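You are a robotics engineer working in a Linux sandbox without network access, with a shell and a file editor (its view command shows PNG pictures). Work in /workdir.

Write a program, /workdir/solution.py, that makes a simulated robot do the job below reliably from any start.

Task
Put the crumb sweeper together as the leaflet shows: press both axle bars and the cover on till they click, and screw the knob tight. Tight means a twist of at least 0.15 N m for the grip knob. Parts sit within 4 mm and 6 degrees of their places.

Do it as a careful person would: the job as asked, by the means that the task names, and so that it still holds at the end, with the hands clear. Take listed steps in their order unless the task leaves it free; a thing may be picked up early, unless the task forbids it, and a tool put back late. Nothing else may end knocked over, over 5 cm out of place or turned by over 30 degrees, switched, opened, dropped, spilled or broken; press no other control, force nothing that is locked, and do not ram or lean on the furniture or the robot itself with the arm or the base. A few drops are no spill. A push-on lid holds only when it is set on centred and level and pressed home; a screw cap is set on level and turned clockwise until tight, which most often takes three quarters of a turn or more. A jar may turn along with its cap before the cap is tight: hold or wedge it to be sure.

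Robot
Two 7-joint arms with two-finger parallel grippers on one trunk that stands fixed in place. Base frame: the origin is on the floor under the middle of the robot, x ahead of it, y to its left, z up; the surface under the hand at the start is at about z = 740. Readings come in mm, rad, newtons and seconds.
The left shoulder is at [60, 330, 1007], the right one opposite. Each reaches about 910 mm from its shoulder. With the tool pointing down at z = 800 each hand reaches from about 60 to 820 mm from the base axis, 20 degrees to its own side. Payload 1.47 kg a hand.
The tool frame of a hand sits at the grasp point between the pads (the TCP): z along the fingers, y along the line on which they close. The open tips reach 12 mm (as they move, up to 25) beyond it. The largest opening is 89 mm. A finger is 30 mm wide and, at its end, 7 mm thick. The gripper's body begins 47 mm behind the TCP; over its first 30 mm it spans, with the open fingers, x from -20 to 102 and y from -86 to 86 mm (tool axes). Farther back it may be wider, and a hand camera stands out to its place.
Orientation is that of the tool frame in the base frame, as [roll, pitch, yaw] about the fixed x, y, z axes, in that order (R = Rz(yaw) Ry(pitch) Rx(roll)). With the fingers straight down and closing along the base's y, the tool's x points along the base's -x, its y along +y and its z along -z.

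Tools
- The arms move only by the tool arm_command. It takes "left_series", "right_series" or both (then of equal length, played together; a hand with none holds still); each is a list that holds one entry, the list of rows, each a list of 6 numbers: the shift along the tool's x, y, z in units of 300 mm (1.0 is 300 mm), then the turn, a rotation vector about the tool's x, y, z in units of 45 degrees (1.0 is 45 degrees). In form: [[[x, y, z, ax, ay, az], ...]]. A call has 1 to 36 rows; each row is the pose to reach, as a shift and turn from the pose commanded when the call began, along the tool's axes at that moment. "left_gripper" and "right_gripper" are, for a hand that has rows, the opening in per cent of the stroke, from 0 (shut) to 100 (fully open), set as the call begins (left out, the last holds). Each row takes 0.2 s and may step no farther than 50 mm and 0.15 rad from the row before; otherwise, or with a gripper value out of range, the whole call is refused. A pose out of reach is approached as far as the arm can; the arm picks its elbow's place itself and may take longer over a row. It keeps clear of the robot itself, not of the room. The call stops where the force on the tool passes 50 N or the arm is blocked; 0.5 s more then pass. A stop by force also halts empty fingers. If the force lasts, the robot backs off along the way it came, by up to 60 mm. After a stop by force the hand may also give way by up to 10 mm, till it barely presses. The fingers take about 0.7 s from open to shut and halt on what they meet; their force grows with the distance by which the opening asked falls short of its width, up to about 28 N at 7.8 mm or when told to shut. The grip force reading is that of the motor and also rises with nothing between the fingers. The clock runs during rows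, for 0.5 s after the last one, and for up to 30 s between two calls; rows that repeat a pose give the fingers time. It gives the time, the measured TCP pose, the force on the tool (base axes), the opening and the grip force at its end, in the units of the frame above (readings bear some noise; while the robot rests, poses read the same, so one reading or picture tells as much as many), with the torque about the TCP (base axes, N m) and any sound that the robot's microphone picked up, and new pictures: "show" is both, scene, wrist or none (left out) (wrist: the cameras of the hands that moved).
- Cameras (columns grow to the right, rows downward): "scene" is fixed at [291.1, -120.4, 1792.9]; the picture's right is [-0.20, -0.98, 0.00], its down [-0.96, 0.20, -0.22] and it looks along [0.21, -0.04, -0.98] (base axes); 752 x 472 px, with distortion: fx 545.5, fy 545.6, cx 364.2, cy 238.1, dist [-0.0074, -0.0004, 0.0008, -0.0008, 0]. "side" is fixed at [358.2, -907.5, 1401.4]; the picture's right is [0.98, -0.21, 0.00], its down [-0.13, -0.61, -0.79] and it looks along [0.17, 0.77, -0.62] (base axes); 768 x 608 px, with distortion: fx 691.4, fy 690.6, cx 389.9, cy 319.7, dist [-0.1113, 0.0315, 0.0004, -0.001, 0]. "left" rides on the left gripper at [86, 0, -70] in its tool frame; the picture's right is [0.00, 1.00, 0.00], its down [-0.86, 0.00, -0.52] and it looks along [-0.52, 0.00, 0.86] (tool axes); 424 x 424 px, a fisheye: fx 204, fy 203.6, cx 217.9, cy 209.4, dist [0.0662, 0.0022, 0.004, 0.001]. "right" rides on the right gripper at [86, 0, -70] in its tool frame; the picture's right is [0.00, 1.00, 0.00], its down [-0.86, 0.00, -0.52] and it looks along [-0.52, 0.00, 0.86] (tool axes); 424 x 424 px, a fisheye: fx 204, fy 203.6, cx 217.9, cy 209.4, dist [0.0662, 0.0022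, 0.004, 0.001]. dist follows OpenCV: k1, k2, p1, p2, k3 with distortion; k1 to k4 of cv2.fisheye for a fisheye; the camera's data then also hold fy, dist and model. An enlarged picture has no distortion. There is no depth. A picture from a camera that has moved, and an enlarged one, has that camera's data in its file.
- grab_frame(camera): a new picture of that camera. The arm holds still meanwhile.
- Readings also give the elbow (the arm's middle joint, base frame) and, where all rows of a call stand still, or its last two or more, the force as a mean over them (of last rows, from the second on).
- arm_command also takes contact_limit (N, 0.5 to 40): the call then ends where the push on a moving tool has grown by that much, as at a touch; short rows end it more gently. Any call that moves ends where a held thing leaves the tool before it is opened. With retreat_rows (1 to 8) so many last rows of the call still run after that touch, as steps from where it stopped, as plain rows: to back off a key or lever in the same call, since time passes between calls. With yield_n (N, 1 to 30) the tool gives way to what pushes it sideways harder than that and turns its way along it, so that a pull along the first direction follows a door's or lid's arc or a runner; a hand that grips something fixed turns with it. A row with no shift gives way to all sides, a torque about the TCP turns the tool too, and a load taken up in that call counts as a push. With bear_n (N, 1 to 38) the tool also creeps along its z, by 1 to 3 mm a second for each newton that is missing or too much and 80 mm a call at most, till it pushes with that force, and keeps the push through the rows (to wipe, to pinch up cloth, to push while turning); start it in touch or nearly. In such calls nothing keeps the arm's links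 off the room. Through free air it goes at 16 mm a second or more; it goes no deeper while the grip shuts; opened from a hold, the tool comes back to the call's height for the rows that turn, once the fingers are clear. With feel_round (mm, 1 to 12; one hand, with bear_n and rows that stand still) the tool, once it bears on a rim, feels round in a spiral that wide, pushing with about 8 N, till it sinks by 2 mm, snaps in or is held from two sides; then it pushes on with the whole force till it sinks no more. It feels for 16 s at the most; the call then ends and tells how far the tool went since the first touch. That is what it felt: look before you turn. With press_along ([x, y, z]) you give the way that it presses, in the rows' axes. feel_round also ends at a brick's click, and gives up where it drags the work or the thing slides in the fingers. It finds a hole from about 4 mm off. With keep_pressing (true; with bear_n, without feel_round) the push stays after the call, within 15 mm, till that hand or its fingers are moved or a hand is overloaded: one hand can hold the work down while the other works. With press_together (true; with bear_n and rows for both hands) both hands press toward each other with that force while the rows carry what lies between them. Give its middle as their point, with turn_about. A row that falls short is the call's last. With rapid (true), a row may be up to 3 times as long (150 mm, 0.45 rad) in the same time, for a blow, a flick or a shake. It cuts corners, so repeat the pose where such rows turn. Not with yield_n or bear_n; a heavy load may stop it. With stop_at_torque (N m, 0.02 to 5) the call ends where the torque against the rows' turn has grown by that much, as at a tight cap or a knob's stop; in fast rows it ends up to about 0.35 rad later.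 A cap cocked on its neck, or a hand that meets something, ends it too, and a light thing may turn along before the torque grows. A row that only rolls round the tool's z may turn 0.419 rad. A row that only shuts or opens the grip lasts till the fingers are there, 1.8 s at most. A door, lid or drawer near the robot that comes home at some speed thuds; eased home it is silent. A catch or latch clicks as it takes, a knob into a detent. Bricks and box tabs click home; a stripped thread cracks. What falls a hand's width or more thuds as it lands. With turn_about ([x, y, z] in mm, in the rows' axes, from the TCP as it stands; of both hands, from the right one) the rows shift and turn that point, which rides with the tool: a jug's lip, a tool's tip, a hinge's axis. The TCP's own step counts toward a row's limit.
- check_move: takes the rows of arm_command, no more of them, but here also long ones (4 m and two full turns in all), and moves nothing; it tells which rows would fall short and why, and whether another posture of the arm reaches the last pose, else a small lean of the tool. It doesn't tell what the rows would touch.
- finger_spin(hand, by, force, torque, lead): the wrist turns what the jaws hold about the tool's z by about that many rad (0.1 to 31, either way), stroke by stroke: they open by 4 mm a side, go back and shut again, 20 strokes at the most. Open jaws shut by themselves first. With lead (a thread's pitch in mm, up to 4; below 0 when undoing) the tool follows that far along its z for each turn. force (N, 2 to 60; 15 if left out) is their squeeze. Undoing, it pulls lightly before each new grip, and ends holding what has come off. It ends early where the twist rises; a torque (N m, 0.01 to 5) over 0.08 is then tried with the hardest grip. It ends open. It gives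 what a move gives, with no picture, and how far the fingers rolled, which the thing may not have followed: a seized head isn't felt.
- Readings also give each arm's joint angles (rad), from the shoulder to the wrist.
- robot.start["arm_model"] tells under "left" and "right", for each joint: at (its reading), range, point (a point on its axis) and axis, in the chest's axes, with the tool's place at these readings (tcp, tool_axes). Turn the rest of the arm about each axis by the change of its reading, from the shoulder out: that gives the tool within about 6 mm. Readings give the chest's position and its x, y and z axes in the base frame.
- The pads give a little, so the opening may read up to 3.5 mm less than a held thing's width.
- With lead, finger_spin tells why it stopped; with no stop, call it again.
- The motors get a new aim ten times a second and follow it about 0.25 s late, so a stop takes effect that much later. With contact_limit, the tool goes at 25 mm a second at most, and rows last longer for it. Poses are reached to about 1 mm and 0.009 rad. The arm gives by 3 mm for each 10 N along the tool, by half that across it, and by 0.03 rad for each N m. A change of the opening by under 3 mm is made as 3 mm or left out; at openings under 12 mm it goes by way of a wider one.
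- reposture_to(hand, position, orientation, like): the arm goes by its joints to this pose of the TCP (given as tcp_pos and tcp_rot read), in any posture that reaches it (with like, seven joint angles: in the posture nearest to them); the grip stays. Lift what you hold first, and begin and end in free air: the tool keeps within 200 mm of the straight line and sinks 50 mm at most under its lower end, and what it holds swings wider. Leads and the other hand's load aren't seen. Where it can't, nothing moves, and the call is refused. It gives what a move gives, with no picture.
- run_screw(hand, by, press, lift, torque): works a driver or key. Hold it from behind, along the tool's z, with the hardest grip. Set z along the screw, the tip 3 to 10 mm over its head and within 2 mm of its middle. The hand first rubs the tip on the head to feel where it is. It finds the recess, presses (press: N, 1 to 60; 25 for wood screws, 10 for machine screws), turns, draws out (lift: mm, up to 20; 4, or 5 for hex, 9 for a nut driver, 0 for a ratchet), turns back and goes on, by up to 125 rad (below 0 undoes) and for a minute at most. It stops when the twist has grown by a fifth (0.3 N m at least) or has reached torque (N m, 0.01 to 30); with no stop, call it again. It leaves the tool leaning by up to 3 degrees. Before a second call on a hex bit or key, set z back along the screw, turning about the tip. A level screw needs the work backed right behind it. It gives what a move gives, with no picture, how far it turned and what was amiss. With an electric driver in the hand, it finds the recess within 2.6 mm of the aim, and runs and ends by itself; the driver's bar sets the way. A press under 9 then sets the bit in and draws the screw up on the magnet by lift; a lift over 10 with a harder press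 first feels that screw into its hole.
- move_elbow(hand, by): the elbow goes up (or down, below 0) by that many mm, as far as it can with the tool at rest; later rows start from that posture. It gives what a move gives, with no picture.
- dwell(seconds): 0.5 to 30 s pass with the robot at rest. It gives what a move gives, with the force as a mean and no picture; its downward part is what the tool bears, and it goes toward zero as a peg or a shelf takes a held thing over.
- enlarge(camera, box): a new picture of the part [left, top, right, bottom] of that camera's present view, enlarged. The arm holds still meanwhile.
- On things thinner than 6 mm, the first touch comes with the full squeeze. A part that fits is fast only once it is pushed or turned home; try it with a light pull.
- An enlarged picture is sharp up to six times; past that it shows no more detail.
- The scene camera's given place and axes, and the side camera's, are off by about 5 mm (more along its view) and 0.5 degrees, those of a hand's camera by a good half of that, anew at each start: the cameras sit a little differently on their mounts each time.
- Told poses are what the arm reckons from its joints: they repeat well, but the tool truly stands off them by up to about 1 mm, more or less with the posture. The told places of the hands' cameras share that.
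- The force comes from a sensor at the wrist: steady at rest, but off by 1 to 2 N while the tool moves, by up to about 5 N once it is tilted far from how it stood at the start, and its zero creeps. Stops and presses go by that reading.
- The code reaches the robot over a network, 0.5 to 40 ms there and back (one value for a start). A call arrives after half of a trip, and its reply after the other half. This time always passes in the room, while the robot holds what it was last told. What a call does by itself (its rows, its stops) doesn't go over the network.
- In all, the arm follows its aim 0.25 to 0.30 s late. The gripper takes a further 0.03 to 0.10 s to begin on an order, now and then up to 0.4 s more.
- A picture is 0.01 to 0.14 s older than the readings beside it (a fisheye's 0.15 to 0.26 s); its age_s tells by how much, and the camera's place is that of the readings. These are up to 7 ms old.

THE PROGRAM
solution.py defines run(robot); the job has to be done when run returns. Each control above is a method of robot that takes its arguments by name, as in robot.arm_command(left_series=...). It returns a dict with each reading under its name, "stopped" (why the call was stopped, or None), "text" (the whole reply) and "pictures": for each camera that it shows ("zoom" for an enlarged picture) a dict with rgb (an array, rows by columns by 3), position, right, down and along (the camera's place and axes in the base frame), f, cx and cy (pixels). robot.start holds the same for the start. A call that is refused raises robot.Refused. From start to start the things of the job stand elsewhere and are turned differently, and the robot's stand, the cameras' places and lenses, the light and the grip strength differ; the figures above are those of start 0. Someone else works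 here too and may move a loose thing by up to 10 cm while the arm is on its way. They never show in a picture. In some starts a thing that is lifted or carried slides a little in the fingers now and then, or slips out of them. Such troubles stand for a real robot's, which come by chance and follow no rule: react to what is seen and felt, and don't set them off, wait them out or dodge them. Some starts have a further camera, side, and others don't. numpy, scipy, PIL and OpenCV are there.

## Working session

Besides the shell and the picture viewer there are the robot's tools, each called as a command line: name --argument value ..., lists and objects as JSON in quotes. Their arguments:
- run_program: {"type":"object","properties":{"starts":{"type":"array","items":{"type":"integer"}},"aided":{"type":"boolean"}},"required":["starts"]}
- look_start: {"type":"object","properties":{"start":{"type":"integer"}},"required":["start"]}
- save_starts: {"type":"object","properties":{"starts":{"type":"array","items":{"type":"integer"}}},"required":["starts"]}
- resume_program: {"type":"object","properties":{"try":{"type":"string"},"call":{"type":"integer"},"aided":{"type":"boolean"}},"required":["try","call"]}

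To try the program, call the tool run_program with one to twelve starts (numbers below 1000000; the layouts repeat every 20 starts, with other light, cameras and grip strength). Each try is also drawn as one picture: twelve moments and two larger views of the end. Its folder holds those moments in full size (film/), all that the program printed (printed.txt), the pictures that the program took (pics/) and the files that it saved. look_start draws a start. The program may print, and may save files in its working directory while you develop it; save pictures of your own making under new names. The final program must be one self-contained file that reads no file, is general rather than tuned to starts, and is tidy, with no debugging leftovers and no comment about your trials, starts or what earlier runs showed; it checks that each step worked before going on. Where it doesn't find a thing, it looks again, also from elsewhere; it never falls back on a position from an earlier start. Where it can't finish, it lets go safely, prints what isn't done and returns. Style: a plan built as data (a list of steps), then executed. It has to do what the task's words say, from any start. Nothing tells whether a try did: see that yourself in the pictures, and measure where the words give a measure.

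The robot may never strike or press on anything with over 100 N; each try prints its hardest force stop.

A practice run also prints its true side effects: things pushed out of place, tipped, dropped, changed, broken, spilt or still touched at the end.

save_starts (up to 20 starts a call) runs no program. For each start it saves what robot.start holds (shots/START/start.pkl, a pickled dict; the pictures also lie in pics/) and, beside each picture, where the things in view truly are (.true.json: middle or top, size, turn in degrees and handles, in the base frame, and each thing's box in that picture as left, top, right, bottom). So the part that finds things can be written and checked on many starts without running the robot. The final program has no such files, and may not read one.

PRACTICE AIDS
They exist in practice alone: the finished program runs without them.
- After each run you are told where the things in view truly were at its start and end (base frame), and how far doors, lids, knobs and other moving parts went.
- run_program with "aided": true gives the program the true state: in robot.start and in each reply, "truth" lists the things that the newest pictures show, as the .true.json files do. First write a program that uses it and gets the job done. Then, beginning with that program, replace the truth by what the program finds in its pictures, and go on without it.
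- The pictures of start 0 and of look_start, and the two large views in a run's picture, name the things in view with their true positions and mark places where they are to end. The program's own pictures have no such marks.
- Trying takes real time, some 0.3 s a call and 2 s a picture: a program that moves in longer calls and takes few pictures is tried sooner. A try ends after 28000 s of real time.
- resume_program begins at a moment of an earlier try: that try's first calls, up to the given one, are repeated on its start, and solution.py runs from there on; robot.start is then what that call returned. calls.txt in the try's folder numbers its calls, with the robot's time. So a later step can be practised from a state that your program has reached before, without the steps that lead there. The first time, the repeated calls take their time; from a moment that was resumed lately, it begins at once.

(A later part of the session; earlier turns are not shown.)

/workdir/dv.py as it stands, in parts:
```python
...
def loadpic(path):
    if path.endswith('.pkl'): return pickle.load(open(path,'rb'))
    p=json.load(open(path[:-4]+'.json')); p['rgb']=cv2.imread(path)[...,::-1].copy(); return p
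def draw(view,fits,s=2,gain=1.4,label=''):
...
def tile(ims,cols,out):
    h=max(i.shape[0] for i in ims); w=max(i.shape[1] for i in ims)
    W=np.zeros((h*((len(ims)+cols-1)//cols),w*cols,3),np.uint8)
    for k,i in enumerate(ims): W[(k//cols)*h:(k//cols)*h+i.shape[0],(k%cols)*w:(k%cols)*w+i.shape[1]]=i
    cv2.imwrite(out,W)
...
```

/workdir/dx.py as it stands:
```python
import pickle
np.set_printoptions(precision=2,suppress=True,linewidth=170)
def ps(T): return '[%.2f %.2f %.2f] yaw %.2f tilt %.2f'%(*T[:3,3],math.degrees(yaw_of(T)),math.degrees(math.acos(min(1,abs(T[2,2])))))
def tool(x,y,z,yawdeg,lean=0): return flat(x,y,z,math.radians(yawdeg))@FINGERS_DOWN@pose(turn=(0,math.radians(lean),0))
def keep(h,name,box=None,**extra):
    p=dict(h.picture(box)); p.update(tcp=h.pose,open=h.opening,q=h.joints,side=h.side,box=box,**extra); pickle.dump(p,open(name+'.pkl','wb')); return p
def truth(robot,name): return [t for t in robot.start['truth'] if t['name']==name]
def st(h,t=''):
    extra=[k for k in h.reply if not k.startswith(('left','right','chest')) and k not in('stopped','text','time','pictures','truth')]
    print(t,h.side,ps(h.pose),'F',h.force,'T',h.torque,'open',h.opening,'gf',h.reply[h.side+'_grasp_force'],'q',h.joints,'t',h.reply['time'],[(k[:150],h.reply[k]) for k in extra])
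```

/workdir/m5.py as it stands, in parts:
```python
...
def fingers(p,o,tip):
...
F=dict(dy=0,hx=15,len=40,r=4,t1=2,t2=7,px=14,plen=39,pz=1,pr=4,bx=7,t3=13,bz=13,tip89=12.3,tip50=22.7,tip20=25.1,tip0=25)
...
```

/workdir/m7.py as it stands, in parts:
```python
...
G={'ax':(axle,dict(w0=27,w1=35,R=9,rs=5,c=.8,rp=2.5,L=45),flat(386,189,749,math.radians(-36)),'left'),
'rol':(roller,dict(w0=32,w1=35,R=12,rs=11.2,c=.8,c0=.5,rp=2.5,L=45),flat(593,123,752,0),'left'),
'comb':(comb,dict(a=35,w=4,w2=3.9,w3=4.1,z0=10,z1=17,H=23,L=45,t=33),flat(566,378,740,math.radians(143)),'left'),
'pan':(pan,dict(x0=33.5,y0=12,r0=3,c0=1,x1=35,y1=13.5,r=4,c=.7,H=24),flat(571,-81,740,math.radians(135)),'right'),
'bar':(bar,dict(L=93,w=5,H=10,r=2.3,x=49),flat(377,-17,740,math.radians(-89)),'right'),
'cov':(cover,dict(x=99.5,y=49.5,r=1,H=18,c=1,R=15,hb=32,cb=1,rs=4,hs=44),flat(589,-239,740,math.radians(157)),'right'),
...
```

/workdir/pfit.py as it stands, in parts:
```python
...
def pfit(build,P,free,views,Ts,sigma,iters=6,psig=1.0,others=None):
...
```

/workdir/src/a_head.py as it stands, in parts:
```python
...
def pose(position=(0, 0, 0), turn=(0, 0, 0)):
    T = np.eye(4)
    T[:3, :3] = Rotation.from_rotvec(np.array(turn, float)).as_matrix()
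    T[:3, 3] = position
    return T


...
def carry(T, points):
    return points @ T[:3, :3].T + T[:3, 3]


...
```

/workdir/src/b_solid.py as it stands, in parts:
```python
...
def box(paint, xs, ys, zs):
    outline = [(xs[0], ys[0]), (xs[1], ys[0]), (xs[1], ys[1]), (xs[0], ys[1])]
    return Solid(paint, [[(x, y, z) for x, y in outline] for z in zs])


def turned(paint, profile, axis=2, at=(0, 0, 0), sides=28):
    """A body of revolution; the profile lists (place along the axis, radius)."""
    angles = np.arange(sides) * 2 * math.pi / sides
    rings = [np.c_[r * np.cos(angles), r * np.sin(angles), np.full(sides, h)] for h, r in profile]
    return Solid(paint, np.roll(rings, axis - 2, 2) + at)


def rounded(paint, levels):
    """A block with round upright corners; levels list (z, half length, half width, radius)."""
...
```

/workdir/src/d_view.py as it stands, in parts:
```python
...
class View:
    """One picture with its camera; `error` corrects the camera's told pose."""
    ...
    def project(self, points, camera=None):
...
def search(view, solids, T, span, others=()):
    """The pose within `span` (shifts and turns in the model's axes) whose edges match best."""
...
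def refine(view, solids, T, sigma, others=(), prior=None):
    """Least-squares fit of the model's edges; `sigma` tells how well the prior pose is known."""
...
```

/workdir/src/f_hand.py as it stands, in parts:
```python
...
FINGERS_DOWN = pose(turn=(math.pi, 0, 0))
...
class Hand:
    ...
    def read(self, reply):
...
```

View /workdir/v/a.png

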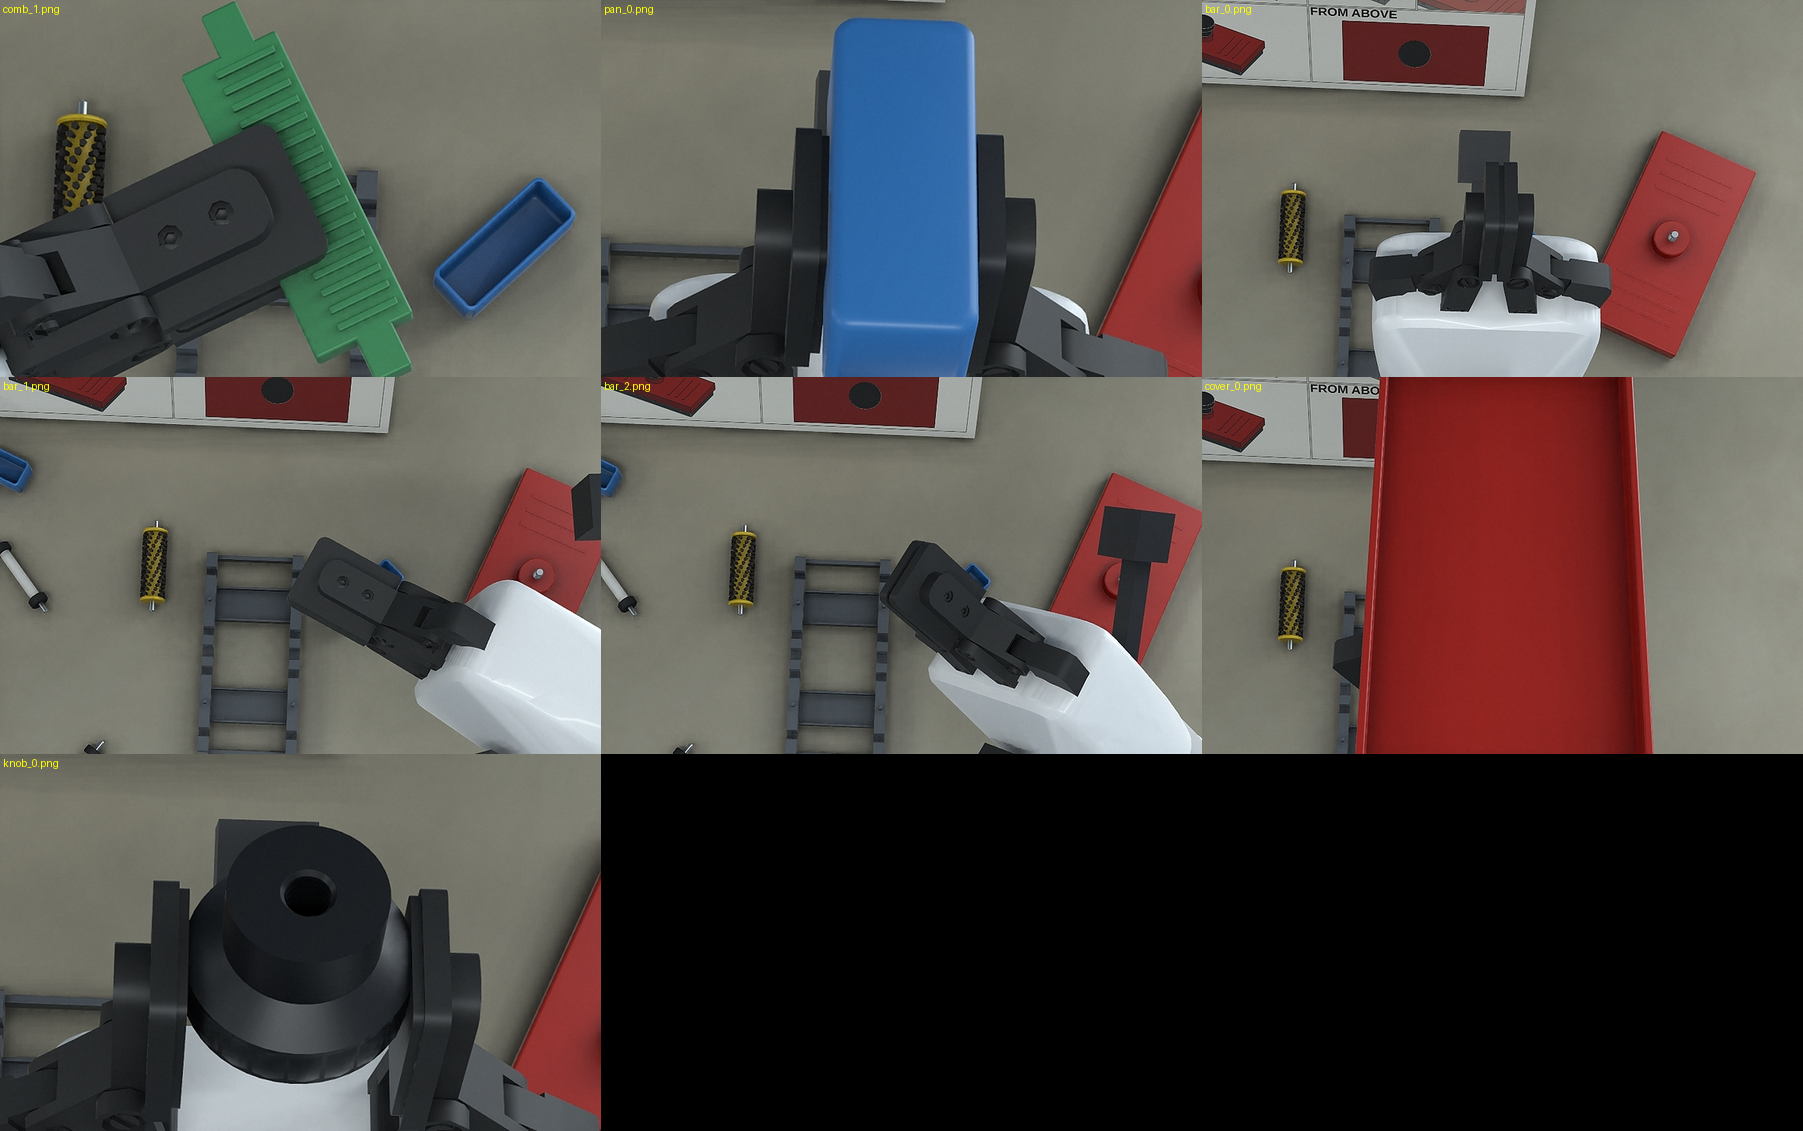

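```bash
cd /workdir; cat > m8.py <<'E'
import sys; sys.argv=sys.argv[:1]
exec(open('m7.py').read())
F.update({'dy': 0, 'hx': 15.6, 'r': 4.1, 't1': 2.0, 't2': 6.9, 'px': 14.6, 'pz': 1.5, 'pr': 3.2, 'bx': 7.7, 't3': 13.85, 'bz': 11.8})
ims=[]
def comb(p):
    return [box('green',(-p['a'],p['a']),(-p['w'],p['w']),(0,p['H']))]+[box('green',(s*p['a'],s*p['L']),(-p['w2'],p['w2']),(p['z0'],p['z1'])) for s in(1,-1)]
p=loadpic('runs/008_start7/comb_1.pkl'); v=View(p)
P=dict(a=34,w=4,w2=4,z0=8,z1=16,H=23,L=45)
T0=p['tcp']@pose((0,0,35))@FINGERS_DOWN
T=search(v,comb(P),T0,[12,12,12,0,0,0]); T=search(v,comb(P),T,[2,6,2,0,.03,0])
P,fits=pfit(comb,P,['a','z0','z1','H'],[v],[T],np.array([3,10,3,.01,.02,.01]),iters=8)
ims.append(draw(v,fits,1.2,1))
def knob(p):
    return [turned('black',[(0,p['rn']),(p['h0'],p['rn'])]),turned('black',[(p['h0'],p['rn']),(p['h2'],p['R']),(p['h1'],p['R']),(p['H'],p['rt'])])]
p=loadpic('runs/008_start7/knob_0.pkl'); v=View(p)
P=dict(rn=14,h0=16,h2=22,R=22,h1=32,H=35,rt=12)
T=search(v,fingers(F,43.2,23.7),p['tcp'],[12,12,12,0,0,0]); f=refine(v,fingers(F,43.2,23.7),T,np.array([5,5,5,.01,.01,.01]))
T=f.pose@pose((0,0,40.7))@FINGERS_DOWN
im=draw(v,[f],1.2,2.5)
for h,r in ((0,14),(0,4),(0,5),(15,14),(17,14),(22,22),(32,22)):
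    a=np.linspace(0,6.28,40); 
    for q in v.project(carry(T,np.c_[r*np.cos(a),r*np.sin(a),a*0+h])): cv2.circle(im,tuple(((q+.5)*1.2-.5).round().astype(int)),1,(0,0,255),-1)
ims.append(im)
p=loadpic('runs/008_start7/cover_0.pkl'); v=View(p); ims.append(draw(v,[],1.2,1.5))
def pan(p):
    return [rounded('blue',[(0,p['x0']-p['c0'],p['y0']-p['c0'],p['r']-p['c0']),(p['c0'],p['x0'],p['y0'],p['r']),(p['H']-p['c'],p['x1'],p['y1'],p['r']),(p['H'],p['x1']-p['c'],p['y1']-p['c'],p['r']-p['c'])])]
P=dict(x0=35,y0=13.5,c0=1,x1=35,y1=13.5,r=3.7,c=.5,H=24); fs=sorted(glob.glob(f'runs/005_start7/pan_*.pkl'))
views=[View(loadpic(n),cal[7,'right']) for n in fs]; Ts=[search(v,pan(P),G['pan'][2],[2,2,0,0,0,0.02]) for v in views]
P,fits=pfit(pan,P,list(P),views,Ts,np.array([.6,.6,.05,.001,.001,.02]),iters=6,psig=.3); ims.append(draw(views[0],fits[:1],1.3))
tile(ims,2,'v/a.png')
E
python3 m8.py
```

```text
a=33.31(0.22)  z0=8.00(0.50)  z1=16.09(0.13)  H=22.55(0.14)
    [433.21 -1.62 1355.74] yaw 27.13 tilt 84.55 0.53 324
x0=34.87(0.04)  y0=13.32(0.03)  c0=1.17(0.10)  x1=34.88(0.03)  y1=13.47(0.01)  r=3.71(0.04)  c=0.00(0.01)  H=23.61(0.08)
    [570.86 -81.53 740.01] yaw 134.83 tilt 0.06 0.93 416
    [570.26 -80.72 739.99] yaw 134.80 tilt 0.00 1.0 286
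    [569.24 -81.88 739.97] yaw 134.72 tilt 0.08 0.86 337
    [569.83 -81.93 740.02] yaw 134.76 tilt 0.00 1.0 322
```

View /workdir/v/a.png

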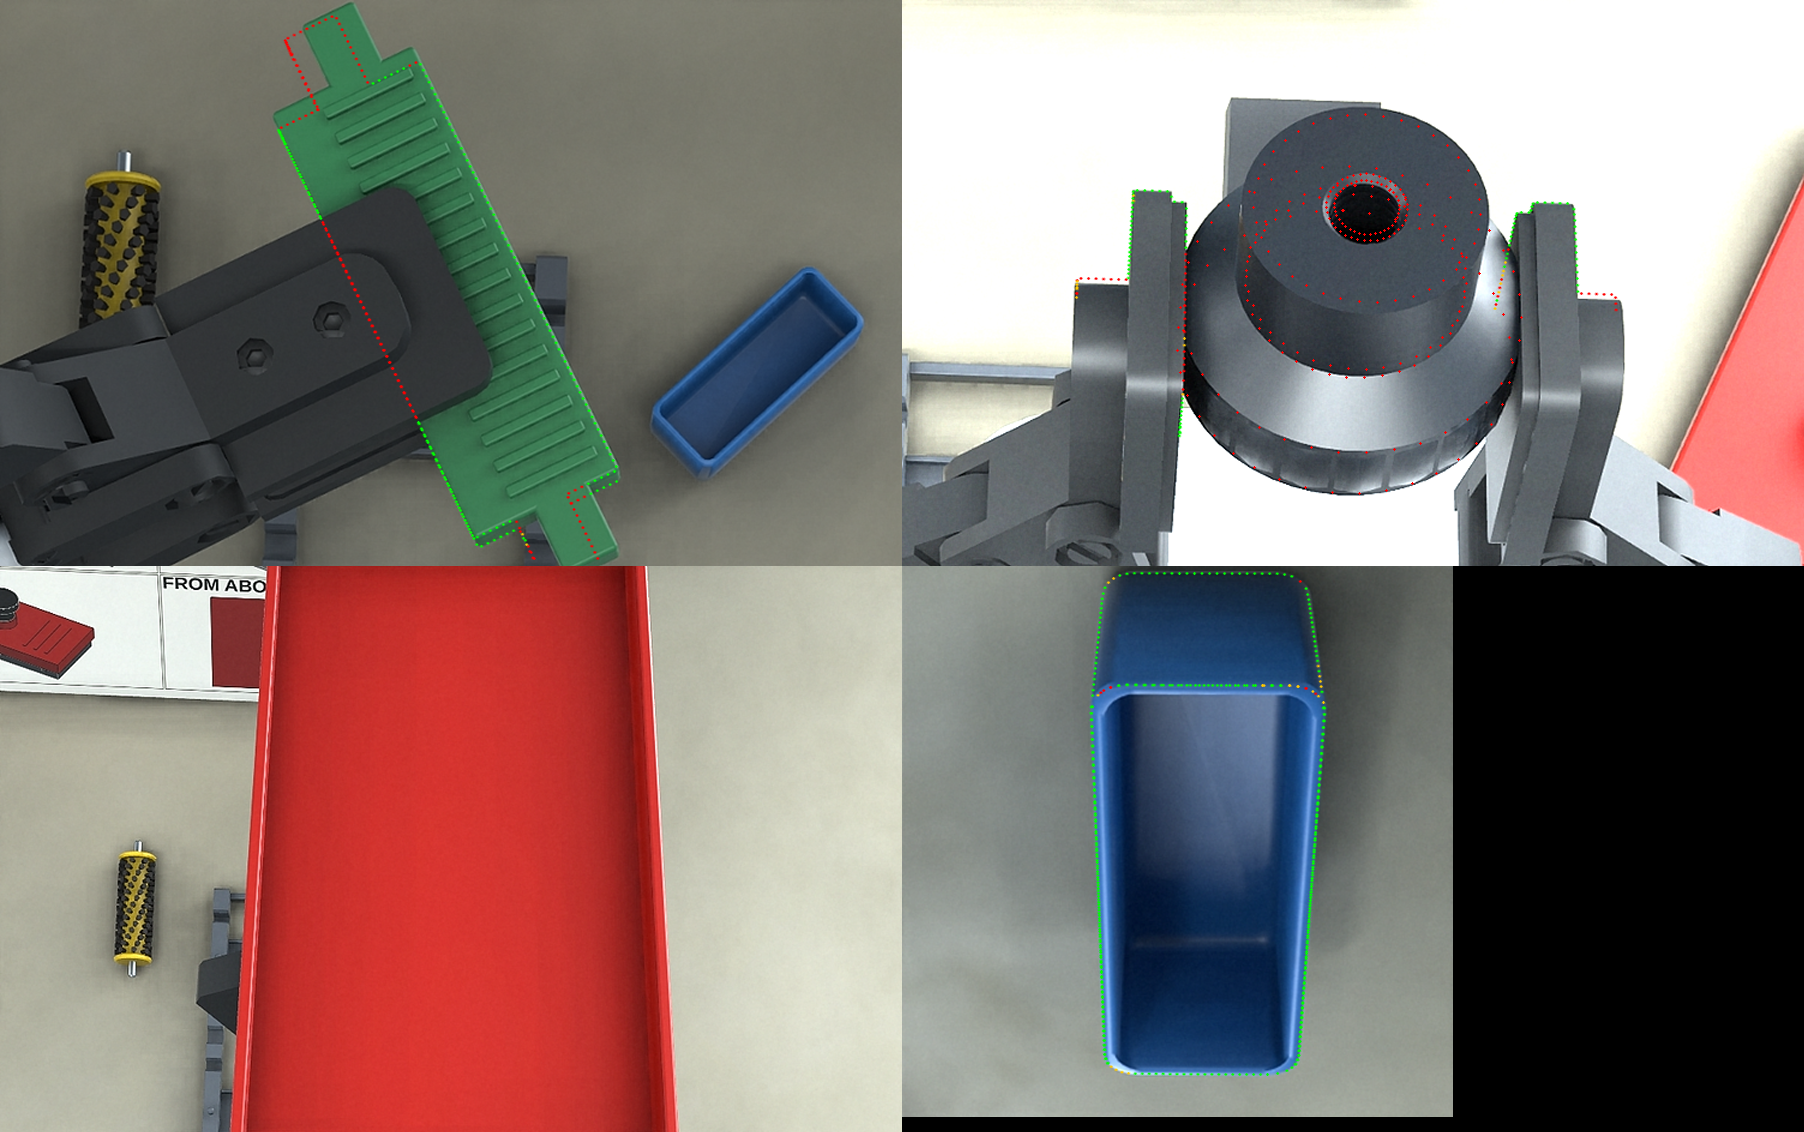

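```bash
cd /workdir; ls; cat mk.sh; cat src/a_head.py src/b_solid.py
```

```text
cal.pkl
devlib.py
dv.py
dx.py
e1.py
m1.py
m2.py
m3.py
m4.py
m5.py
m6.py
m7.py
m8.py
mk.sh
mont.py
ortho.py
pfit.py
pics
runs
shots
solution.py
src
start0
tl.py
v
#!/bin/bash
# development build: library parts + experiment
cat src/[a-f]_*.py dx.py "$@" > solution.py
"""Assembles the crumb sweeper as its leaflet shows.

Every part is known by a small solid model. Parts are found by colour in a plan view of the table
and then measured by fitting the model's edges to a hand camera's picture. A held part and the
place it goes to are measured in the same picture, and each part is set down by touch.
Lengths are in mm, forces in N, angles in rad.
"""
import math
from collections import namedtuple

import cv2
import numpy as np
from scipy.spatial.transform import Rotation

TABLE_Z = 740.0
EX, EY, EZ = np.eye(3)


# ---------------------------------------------------------------- poses (4 x 4 matrices)

def pose(position=(0, 0, 0), turn=(0, 0, 0)):
    T = np.eye(4)
    T[:3, :3] = Rotation.from_rotvec(np.array(turn, float)).as_matrix()
    T[:3, 3] = position
    return T


def flat(x, y, z, yaw=0.0):
    return pose((x, y, z), (0, 0, yaw))


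def inverse(T):
    return np.linalg.inv(T)


def carry(T, points):
    return points @ T[:3, :3].T + T[:3, 3]


def raised(T, height):
    return pose((0, 0, height)) @ T


def turn_of(T):
    return Rotation.from_matrix(T[:3, :3]).as_rotvec()


def yaw_of(T):
    return math.atan2(T[1, 0], T[0, 0])


def wrap(angle, period=2 * math.pi):
    return (angle + period / 2) % period - period / 2


def norm(v):
    return float(np.linalg.norm(v))


def unit(v):
    return v / np.maximum(np.linalg.norm(v, axis=-1, keepdims=True), 1e-9)


# ---------------------------------------------------------------- solid models

# Rough colour of each surface; only the sense of the contrast between two of them is used.
PAINT = {"table": (115, 115, 100), "grey": (72, 80, 90), "black": (28, 29, 32),
         "white": (175, 185, 188), "steel": (140, 148, 155), "yellow": (140, 120, 25),
         "green": (45, 110, 70), "blue": (35, 72, 125), "red": (145, 40, 42),
         "bristle": (50, 47, 36), "unknown": (0, 0, 0)}
PAINTS = list(PAINT)
COLOUR_AXES = np.array([[1 / 3, 1 / 3, 1 / 3], [1, -1, 0], [-0.5, -0.5, 1]], np.float32)
TINTS = np.array(list(PAINT.values()), np.float32) @ COLOUR_AXES.T
TABLE, UNKNOWN = PAINTS.index("table"), PAINTS.index("unknown")


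class Solid:
    """A convex body spanned between rings of equally many corners."""

    def __init__(self, paint, rings):
        rings = np.array(rings, float)
        m, n = rings.shape[:2]
        self.paint = PAINTS.index(paint)
        self.corners = rings.reshape(-1, 3)
        a, b = rings[:-1], np.roll(rings[1:], -1, 1)
        sides = np.cross(b - a, rings[1:] - np.roll(rings[:-1], -1, 1)).reshape(-1, 3)
        caps = [np.cross(r - r[0], np.roll(r, -1, 0) - r[0]).sum(0) for r in rings[[0, -1]]]
        self.normals = unit(np.vstack([sides, caps]))
        on_face = np.vstack([a.reshape(-1, 3), rings[0, 0], rings[-1, 0]])
        outward = np.sign((self.normals * (on_face - self.corners.mean(0))).sum(1))
        self.normals *= outward[:, None]
        self.offsets = (self.normals * on_face).sum(1)
        edges = []
        for i in range(m):
            for j in range(n):
                below = (i - 1) * n + j if i else (m - 1) * n
                above = i * n + j if i < m - 1 else (m - 1) * n + 1
                edges.append((i * n + j, i * n + (j + 1) % n, below, above))
                if i < m - 1:
                    edges.append((i * n + j, (i + 1) * n + j, i * n + j, i * n + (j - 1) % n))
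        self.edges = np.array(edges)
        faces = self.normals[self.edges[:, 2:]]
        self.sharp = (faces[:, 0] * faces[:, 1]).sum(1) < 0.8
        self.centre = (self.corners.min(0) + self.corners.max(0)) / 2
        self.radius = np.linalg.norm(self.corners - self.centre, axis=1).max()


def box(paint, xs, ys, zs):
    outline = [(xs[0], ys[0]), (xs[1], ys[0]), (xs[1], ys[1]), (xs[0], ys[1])]
    return Solid(paint, [[(x, y, z) for x, y in outline] for z in zs])


def turned(paint, profile, axis=2, at=(0, 0, 0), sides=28):
    """A body of revolution; the profile lists (place along the axis, radius)."""
    angles = np.arange(sides) * 2 * math.pi / sides
    rings = [np.c_[r * np.cos(angles), r * np.sin(angles), np.full(sides, h)] for h, r in profile]
    return Solid(paint, np.roll(rings, axis - 2, 2) + at)


def rounded(paint, levels):
    """A block with round upright corners; levels list (z, half length, half width, radius)."""
    rings = []
    for z, x, y, r in levels:
        rings.append([(sx * (x - r) + r * math.cos(a), sy * (y - r) + r * math.sin(a), z)
                      for k, (sx, sy) in enumerate([(1, 1), (-1, 1), (-1, -1), (1, -1)])
                      for a in (k + np.arange(4) / 3) * math.pi / 2])
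    return Solid(paint, rings)


def first_hits(bodies, eye, rays):
    """Distance, paint and surface normal of what each ray meets; bodies are (solids, pose)."""
    reach = np.full(len(rays), np.inf)
    paint = np.full(len(rays), TABLE)
    normal = np.tile(EZ, (len(rays), 1))
    for solids, T in bodies:
        start, along = carry(inverse(T), eye), rays @ T[:3, :3]
        for solid in solids:
            to_centre = solid.centre - start
            near = np.flatnonzero(to_centre @ to_centre - (along @ to_centre) ** 2 < solid.radius ** 2)
            if not near.size:
                continue
            slope = along[near] @ solid.normals.T
            slope[slope == 0] = 1e-12
            crossing = (solid.offsets - solid.normals @ start) / slope
            entries = np.where(slope < 0, crossing, -np.inf)
            face, entry = entries.argmax(1), entries.max(1)
            leave = np.where(slope > 0, crossing, np.inf).min(1)
            hit = (entry < leave) & (entry > 0) & (entry < reach[near])
            reach[near[hit]] = entry[hit]
            paint[near[hit]] = solid.paint
            normal[near[hit]] = solid.normals[face[hit]] @ T[:3, :3].T
    return reach, paint, normal


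def edge_samples(solids, eye, spacing):
    """Points and directions along the creases and outlines that face the eye (model axes)."""
    points, tangents = [], []
    for solid in solids:
        facing = (solid.normals @ eye > solid.offsets)[solid.edges[:, 2:]]
        shown = (facing[:, 0] != facing[:, 1]) | (facing[:, 0] & solid.sharp)
        a, b = solid.corners[solid.edges[shown, 0]], solid.corners[solid.edges[shown, 1]]
        lengths = np.linalg.norm(b - a, axis=1)
        counts = np.diff(np.round(np.r_[0, np.cumsum(lengths)] / spacing)).astype(int)
        which = np.repeat(np.arange(len(a)), counts)
        share = (np.arange(len(which)) - (np.cumsum(counts) - counts)[which] + 0.5) / counts[which]
        points.append(a[which] + share[:, None] * (b - a)[which])
        tangents.append(unit(b - a)[which])
    return np.vstack(points), np.vstack(tangents)
```

```bash
cd /workdir; cat src/d_view.py src/f_hand.py; cat dx.py dv.py
```

```text
# ---------------------------------------------------------------- pictures and model fitting

Edges = namedtuple("Edges", "points across contrast")
Fit = namedtuple("Fit", "pose support count points targets across weights")


class View:
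    """One picture with its camera; `error` corrects the camera's told pose."""

    def __init__(self, picture, error=np.eye(4), hides=()):
        self.rgb = np.asarray(picture["rgb"])
        self.told = np.eye(4)
        axes = np.array([picture["right"], picture["down"], picture["along"]], float).T
        self.told[:3, :3] = Rotation.from_matrix(axes).as_matrix()
        self.told[:3, 3] = picture["position"]
        self.pose = self.told @ error
        self.focal = np.array([picture["f"], picture.get("fy", picture["f"])], float)
        self.middle = np.array([picture["cx"], picture["cy"]], float)
        self.model, self.dist = picture.get("model"), picture.get("dist")
        self.hides = list(hides)
        self.size = np.array(self.rgb.shape[1::-1])
        self.tints = cv2.GaussianBlur(self.rgb.astype(np.float32), (0, 0), 0.6) @ COLOUR_AXES.T

    @property
    def eye(self):
        return self.pose[:3, 3]

    def project(self, points, camera=None):
        x, y, z = np.moveaxis(carry(inverse(self.pose if camera is None else camera), points), -1, 0)
        if self.model == "fisheye":
            r = np.hypot(x, y) + 1e-9
            angle = np.arctan2(r, z)
            gain = angle * np.polyval([*self.dist[::-1], 1], angle ** 2) / r
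            x, y = x * gain, y * gain
        else:
            x, y = x / np.maximum(z, 1), y / np.maximum(z, 1)
            if self.model == "radial":
                k1, k2, p1, p2, k3 = self.dist
                r2 = np.minimum(x * x + y * y, 1.5)
                gain = np.polyval([k3, k2, k1, 1], r2)
                x, y = (x * gain + 2 * p1 * x * y + p2 * (r2 + 2 * x * x),
                        y * gain + 2 * p2 * x * y + p1 * (r2 + 2 * y * y))
        return np.stack([x, y], -1) * self.focal + self.middle

    def shows(self, pixels, margin=4):
        inside = ((pixels > margin) & (pixels < self.size - 1 - margin)).all(-1)
        if self.model == "fisheye":
            inside &= np.linalg.norm(pixels - self.middle, axis=-1) < 1.1 * self.focal[0]
        return inside

    def sample(self, pixels, image=None):
        """The picture's values at an (n, m, 2) array of pixel places."""
        image = self.tints if image is None else image
        return cv2.remap(image, pixels.astype(np.float32), None, cv2.INTER_LINEAR,
                         borderMode=cv2.BORDER_REPLICATE)

    def mm_per_pixel(self, point):
        step = self.project(np.array([point, point + self.pose[:3, 0]]))
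        return 1 / norm(step[1] - step[0])

    def edges(self, solids, T, others=()):
        """The model's edges that this picture should show, with the contrast expected of each."""
        scale = self.mm_per_pixel(T[:3, 3])
        local, tangents = edge_samples(solids, carry(inverse(T), self.eye), max(1.0, 2.5 * scale))
        points, tangents = carry(T, local), tangents @ T[:3, :3].T
        pixels = self.project(points)
        rays = unit(points - self.eye)
        aside = unit(np.cross(tangents, rays))
        bodies = [(solids, T), *others, *self.hides]
        distance = np.linalg.norm(points - self.eye, axis=1)
        keep = self.shows(pixels) & (first_hits(bodies, self.eye, rays)[0] > distance - 0.3)
        keep &= np.linalg.norm(np.cross(tangents, rays), axis=1) > 0.25
        looks, tints = [], []
        for side in (1, -1):
            for gap in (0.7, 2.2):
                beside = unit(points + side * gap * scale * aside - self.eye)
                _, paint, normal = first_hits(bodies, self.eye, beside)
                keep &= paint != UNKNOWN
                tints.append(TINTS[paint] * (0.6 + 0.4 * np.clip(normal[:, 2:], 0, 1)))
            looks.append((tints[-1] + tints[-2]) / 2)
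            keep &= np.linalg.norm(tints[-1] - tints[-2], axis=1) < 25
        contrast = looks[0] - looks[1]
        keep &= np.linalg.norm(contrast, axis=1) > 20
        along = unit(self.project(points + 0.2 * tangents) - pixels)
        across = along[:, ::-1] * (1, -1)
        across *= np.sign((across * (self.project(points + 0.2 * aside) - pixels)).sum(1))[:, None]
        return Edges(local[keep], across[keep], unit(contrast[keep]))

    def edge_strength(self, edges, T, steps):
        """Contrast in the expected sense at each edge point, so many pixels across the edge."""
        pixels = self.project(carry(T, edges.points))
        places = pixels[:, None] + np.r_[steps[0] - 0.5, steps, steps[-1] + 0.5][:, None] * edges.across[:, None]
        along = edges.across[:, None, ::-1] * (1, -1)
        profile = sum(self.sample(places + k * along) for k in (-1, 0, 1)) / 3
        return pixels, ((profile[:, 2:] - profile[:, :-2]) * edges.contrast[:, None]).sum(2)


def search(view, solids, T, span, others=()):
    """The pose within `span` (shifts and turns in the model's axes) whose edges match best."""
    edges = view.edges(solids, T, others)
    if len(edges.points) < 12:
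        return T
    pick = np.linspace(0, len(edges.points) - 1, min(len(edges.points), 220)).astype(int)
    points, across, contrast = (a[pick] for a in edges)
    scale = view.mm_per_pixel(T[:3, 3])
    lever = np.sqrt([(points[:, [1, 2]] ** 2).sum(1).max(), (points[:, [0, 2]] ** 2).sum(1).max(),
                     (points[:, :2] ** 2).sum(1).max()])
    span = np.array(span, float)
    travel = span * np.r_[1, 1, 1, lever]
    step = max(1.2 * scale, 0.5)
    while np.prod(2 * np.ceil(travel / step) + 1) > 5000:
        step *= 1.15
    blur = max(0.6 * step / scale, 0.7)
    image = cv2.GaussianBlur(view.tints, (0, 0), blur)
    grid = np.stack(np.meshgrid(*[np.linspace(-s, s, 2 * int(n) + 1) for s, n in
                                  zip(span, np.ceil(travel / step))]), -1).reshape(-1, 6)
    turns = Rotation.from_rotvec(grid[:, 3:]).as_matrix()
    pixels = view.project(carry(T, points @ turns.transpose(0, 2, 1) + grid[:, None, :3]))
    rise = view.sample(pixels + blur * across, image) - view.sample(pixels - blur * across, image)
    best = grid[np.tanh((rise * contrast).sum(2) / 20).sum(1).argmax()]
    T = T @ pose(best[:3], best[3:])
    if step > max(2 * scale, 0.8):
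        return search(view, solids, T, np.minimum(span, 1.3 * step / np.r_[1, 1, 1, lever]), others)
    return T


def refine(view, solids, T, sigma, others=(), prior=None):
    """Least-squares fit of the model's edges; `sigma` tells how well the prior pose is known."""
    prior = T if prior is None else prior
    sigma = np.maximum(sigma, 1e-5)
    for radius in (3.5, 2.5, 2.0):
        edges = view.edges(solids, T, others)
        if len(edges.points) < 12:
            return Fit(T, 0.0, 0, None, None, None, None)
        steps = np.arange(-radius - 0.5, radius + 0.6, 0.5)
        pixels, strength = view.edge_strength(edges, T, steps)
        inner = strength[:, 1:-1]
        peaks = (inner >= strength[:, :-2]) & (inner > strength[:, 2:]) & (inner > 2.0)
        k = (peaks * inner * np.exp(-0.5 * (steps[1:-1] / radius) ** 2)).argmax(1)
        rows = np.arange(len(k))
        before, peak, after = (strength[rows, k + i] for i in range(3))
        shift = steps[k + 1] + 0.25 * (before - after) / np.minimum(before - 2 * peak + after, -1e-6)
        found = peaks[rows, k]
        targets = pixels + (found * shift)[:, None] * edges.across
        trust = found * np.clip(peak / 8, 0, 1)

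        def misses(U):
            return ((view.project(carry(U, edges.points)) - targets) * edges.across).sum(1)

        for _ in range(4):
            miss = misses(T)
            nudges = np.diag([1e-2] * 3 + [1e-4] * 3)
            slopes = np.stack([(misses(T @ pose(d[:3], d[3:])) - miss) / d.max() for d in nudges], 1)
            weights = trust / (1 + (miss / (0.3 * radius)) ** 2)
            off = inverse(prior) @ T
            normal = slopes.T * weights @ slopes + np.diag(sigma ** -2)
            step = -np.linalg.solve(normal, slopes.T @ (weights * miss) + np.r_[off[:3, 3], turn_of(off)] / sigma ** 2)
            T = T @ pose(step[:3], step[3:])
    support = float((found & (np.abs(misses(T)) < 1.0)).mean())
    return Fit(T, support, len(k), edges.points, targets, edges.across, weights)


# ---------------------------------------------------------------- one arm and its hand

STROKE = 89.0
SHOULDERS = {"left": np.array([60.0, 330.0, 1007.0]), "right": np.array([60.0, -330.0, 1007.0])}
CAMERA_MOUNT = np.array([[0, -0.856, -0.517, 86], [1, 0, 0, 0], [0, -0.517, 0.856, -70], [0, 0, 0, 1]])
FINGERS_DOWN = pose(turn=(math.pi, 0, 0))


def tip_reach(opening):
    """How far the finger tips stand beyond the TCP."""
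    return float(np.interp(opening, [0, 16, 30, 40, 50, 70, 80, 89], [25, 25.2, 24.9, 24, 22.7, 18.7, 15.6, 12.3]))


def between(A, B, step=45.0, turn=0.14):
    """Evenly spaced poses on the straight way from A to B, B included."""
    shift, spin = B[:3, 3] - A[:3, 3], turn_of(inverse(A) @ B)
    n = max(1, math.ceil(norm(shift) / step), math.ceil(norm(spin) / turn))
    return [pose(shift * i / n) @ A @ pose(turn=spin * i / n) for i in range(1, n + 1)]


def bearing(side, T):
    offset = T[:3, 3] - 247 * T[:3, 2] - SHOULDERS[side]
    return math.atan2(offset[1], offset[0])


def wrist_turn(side, T):
    """The hand's turn from pointing its camera away from the shoulder; it cannot pass half a turn."""
    return wrap(yaw_of(T) - bearing(side, T))


def spare_reach(side, T):
    """How much farther the arm could stretch at this pose."""
    offset = T[:3, 3] - 247 * T[:3, 2] - SHOULDERS[side]
    along = offset @ T[:3, 2]
    return 649 - math.hypot(along, norm(offset - along * T[:3, 2]) - 76)


class Hand:
    def __init__(self, robot, side):
        self.robot, self.side = robot, side
        self.camera_error = np.eye(4)
        self.read(robot.start)
        self.aim = self.pose

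    def read(self, reply):
        self.pose = np.eye(4)
        self.pose[:3, :3] = Rotation.from_euler("xyz", reply[self.side + "_tcp_rot"]).as_matrix()
        self.pose[:3, 3] = reply[self.side + "_tcp_pos"]
        self.force = np.array(reply[self.side + "_contact_force"], float)
        self.torque = np.array(reply[self.side + "_torque"], float)
        self.opening = reply[self.side + "_opening"]
        self.joints = np.array(reply[self.side + "_joint angles"], float)
        self.reply = reply
        return reply

    def call(self, name, **arguments):
        """Use one of the controls that move the arm by themselves."""
        reply = self.read(getattr(self.robot, name)(hand=self.side, **arguments))
        self.aim = self.pose
        return reply

    def play(self, poses, opening=None, **options):
        """Go through these poses; returns why the arm stopped early, or None."""
        for first in range(0, len(poses), 36):
            batch = poses[first:first + 36]
            steps = [inverse(self.aim) @ T for T in batch]
            rows = [[*map(float, T[:3, 3] / 300), *map(float, turn_of(T) / (math.pi / 4))] for T in steps]
            arguments = {self.side + "_series": [rows], **options}
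            if opening is not None:
                arguments[self.side + "_gripper"] = float(np.clip(100 * opening / STROKE, 0, 100))
            stopped = self.read(self.robot.arm_command(**arguments))["stopped"]
            off = inverse(batch[-1]) @ self.pose
            if stopped or "bear_n" in options or norm(off[:3, 3]) > 4 or norm(turn_of(off)) > 0.04:
                self.aim = self.pose
            else:
                self.aim = batch[-1] @ pose(0.2 * off[:3, 3], 0.2 * turn_of(off))
            if stopped:
                return stopped
        return None

    def go(self, T, opening=None, step=45.0, rest=2, **options):
        return self.play(between(self.aim, T, step) + [T] * rest, opening, **options)

    def grip(self, opening):
        self.play([self.aim] * 2, opening)

    def route(self, T, height):
        """Up to `height`, across with the wrist turning the way that it can, and down to T."""
        A, B = (raised(U, max(0, height - U[2, 3])) for U in (self.aim, T))
        actual = self.joints[6] * (1 if self.side == "left" else -1)
        spin = wrist_turn(self.side, B) + bearing(self.side, B) - bearing(self.side, A)
        spin -= actual + wrap(wrist_turn(self.side, A) - actual)
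        level = pose(turn=(0, 0, -spin)) @ B
        level[:3, 3] = B[:3, 3]
        n = max(len(between(A, level)), math.ceil((abs(spin) + norm(turn_of(inverse(A) @ level))) / 0.14))
        across = []
        for i in range(1, n + 1):
            U = pose(turn=(0, 0, spin * i / n)) @ A @ pose(turn=turn_of(inverse(A) @ level) * i / n)
            U[:3, 3] = A[:3, 3] + (B[:3, 3] - A[:3, 3]) * i / n
            across.append(U)
        return between(self.aim, A) + across + between(B, T) + [T] * 2

    def travel(self, T, height, opening=None):
        return self.play(self.route(T, height), opening)

    def picture(self, box=None):
        if box is None:
            return self.robot.grab_frame(camera=self.side)["pictures"][self.side]
        return self.robot.enlarge(camera=self.side, box=box)["pictures"]["zoom"]

import pickle
np.set_printoptions(precision=2,suppress=True,linewidth=170)
def ps(T): return '[%.2f %.2f %.2f] yaw %.2f tilt %.2f'%(*T[:3,3],math.degrees(yaw_of(T)),math.degrees(math.acos(min(1,abs(T[2,2])))))
def tool(x,y,z,yawdeg,lean=0): return flat(x,y,z,math.radians(yawdeg))@FINGERS_DOWN@pose(turn=(0,math.radians(lean),0))
def keep(h,name,box=None,**extra):
    p=dict(h.picture(box)); p.update(tcp=h.pose,open=h.opening,q=h.joints,side=h.side,box=box,**extra); pickle.dump(p,open(name+'.pkl','wb')); return p
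def truth(robot,name): return [t for t in robot.start['truth'] if t['name']==name]
def st(h,t=''):
    extra=[k for k in h.reply if not k.startswith(('left','right','chest')) and k not in('stopped','text','time','pictures','truth')]
    print(t,h.side,ps(h.pose),'F',h.force,'T',h.torque,'open',h.opening,'gf',h.reply[h.side+'_grasp_force'],'q',h.joints,'t',h.reply['time'],[(k[:150],h.reply[k]) for k in extra])
# development helpers
import glob,pickle,json,sys,time
for f in sorted(glob.glob('/workdir/src/*.py')):
    exec(compile(open(f).read(),f,'exec'))
np.set_printoptions(precision=2,suppress=True,linewidth=170)
def loadpic(path):
    if path.endswith('.pkl'): return pickle.load(open(path,'rb'))
    p=json.load(open(path[:-4]+'.json')); p['rgb']=cv2.imread(path)[...,::-1].copy(); return p
def draw(view,fits,s=2,gain=1.4,label=''):
    im=cv2.resize(np.clip(view.rgb[...,::-1]*float(gain),0,255).astype(np.uint8),None,fx=s,fy=s,interpolation=cv2.INTER_CUBIC)
    for f in fits:
        if f is None or f.points is None: continue
        px=view.project(carry(f.pose,f.points)); m=((px-f.targets)*f.across).sum(1)
        for p,e,w in zip(px,m,f.weights):
            col=(0,255,0) if (w>0 and abs(e)<1) else ((0,200,255) if w>0 else (0,0,255))
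            cv2.circle(im,tuple(np.round(((p+.5)*s-.5)*16).astype(int)),12,col,-1,cv2.LINE_AA,4)
    cv2.putText(im,label,(4,14),0,0.5,(0,255,255))
    return im
def tile(ims,cols,out):
    h=max(i.shape[0] for i in ims); w=max(i.shape[1] for i in ims)
    W=np.zeros((h*((len(ims)+cols-1)//cols),w*cols,3),np.uint8)
    for k,i in enumerate(ims): W[(k//cols)*h:(k//cols)*h+i.shape[0],(k%cols)*w:(k%cols)*w+i.shape[1]]=i
    cv2.imwrite(out,W)
def ps(T): return '[%.2f %.2f %.2f] yaw %.2f tilt %.2f'%(*T[:3,3],math.degrees(yaw_of(T)),math.degrees(math.acos(min(1,abs(T[2,2])))))
```

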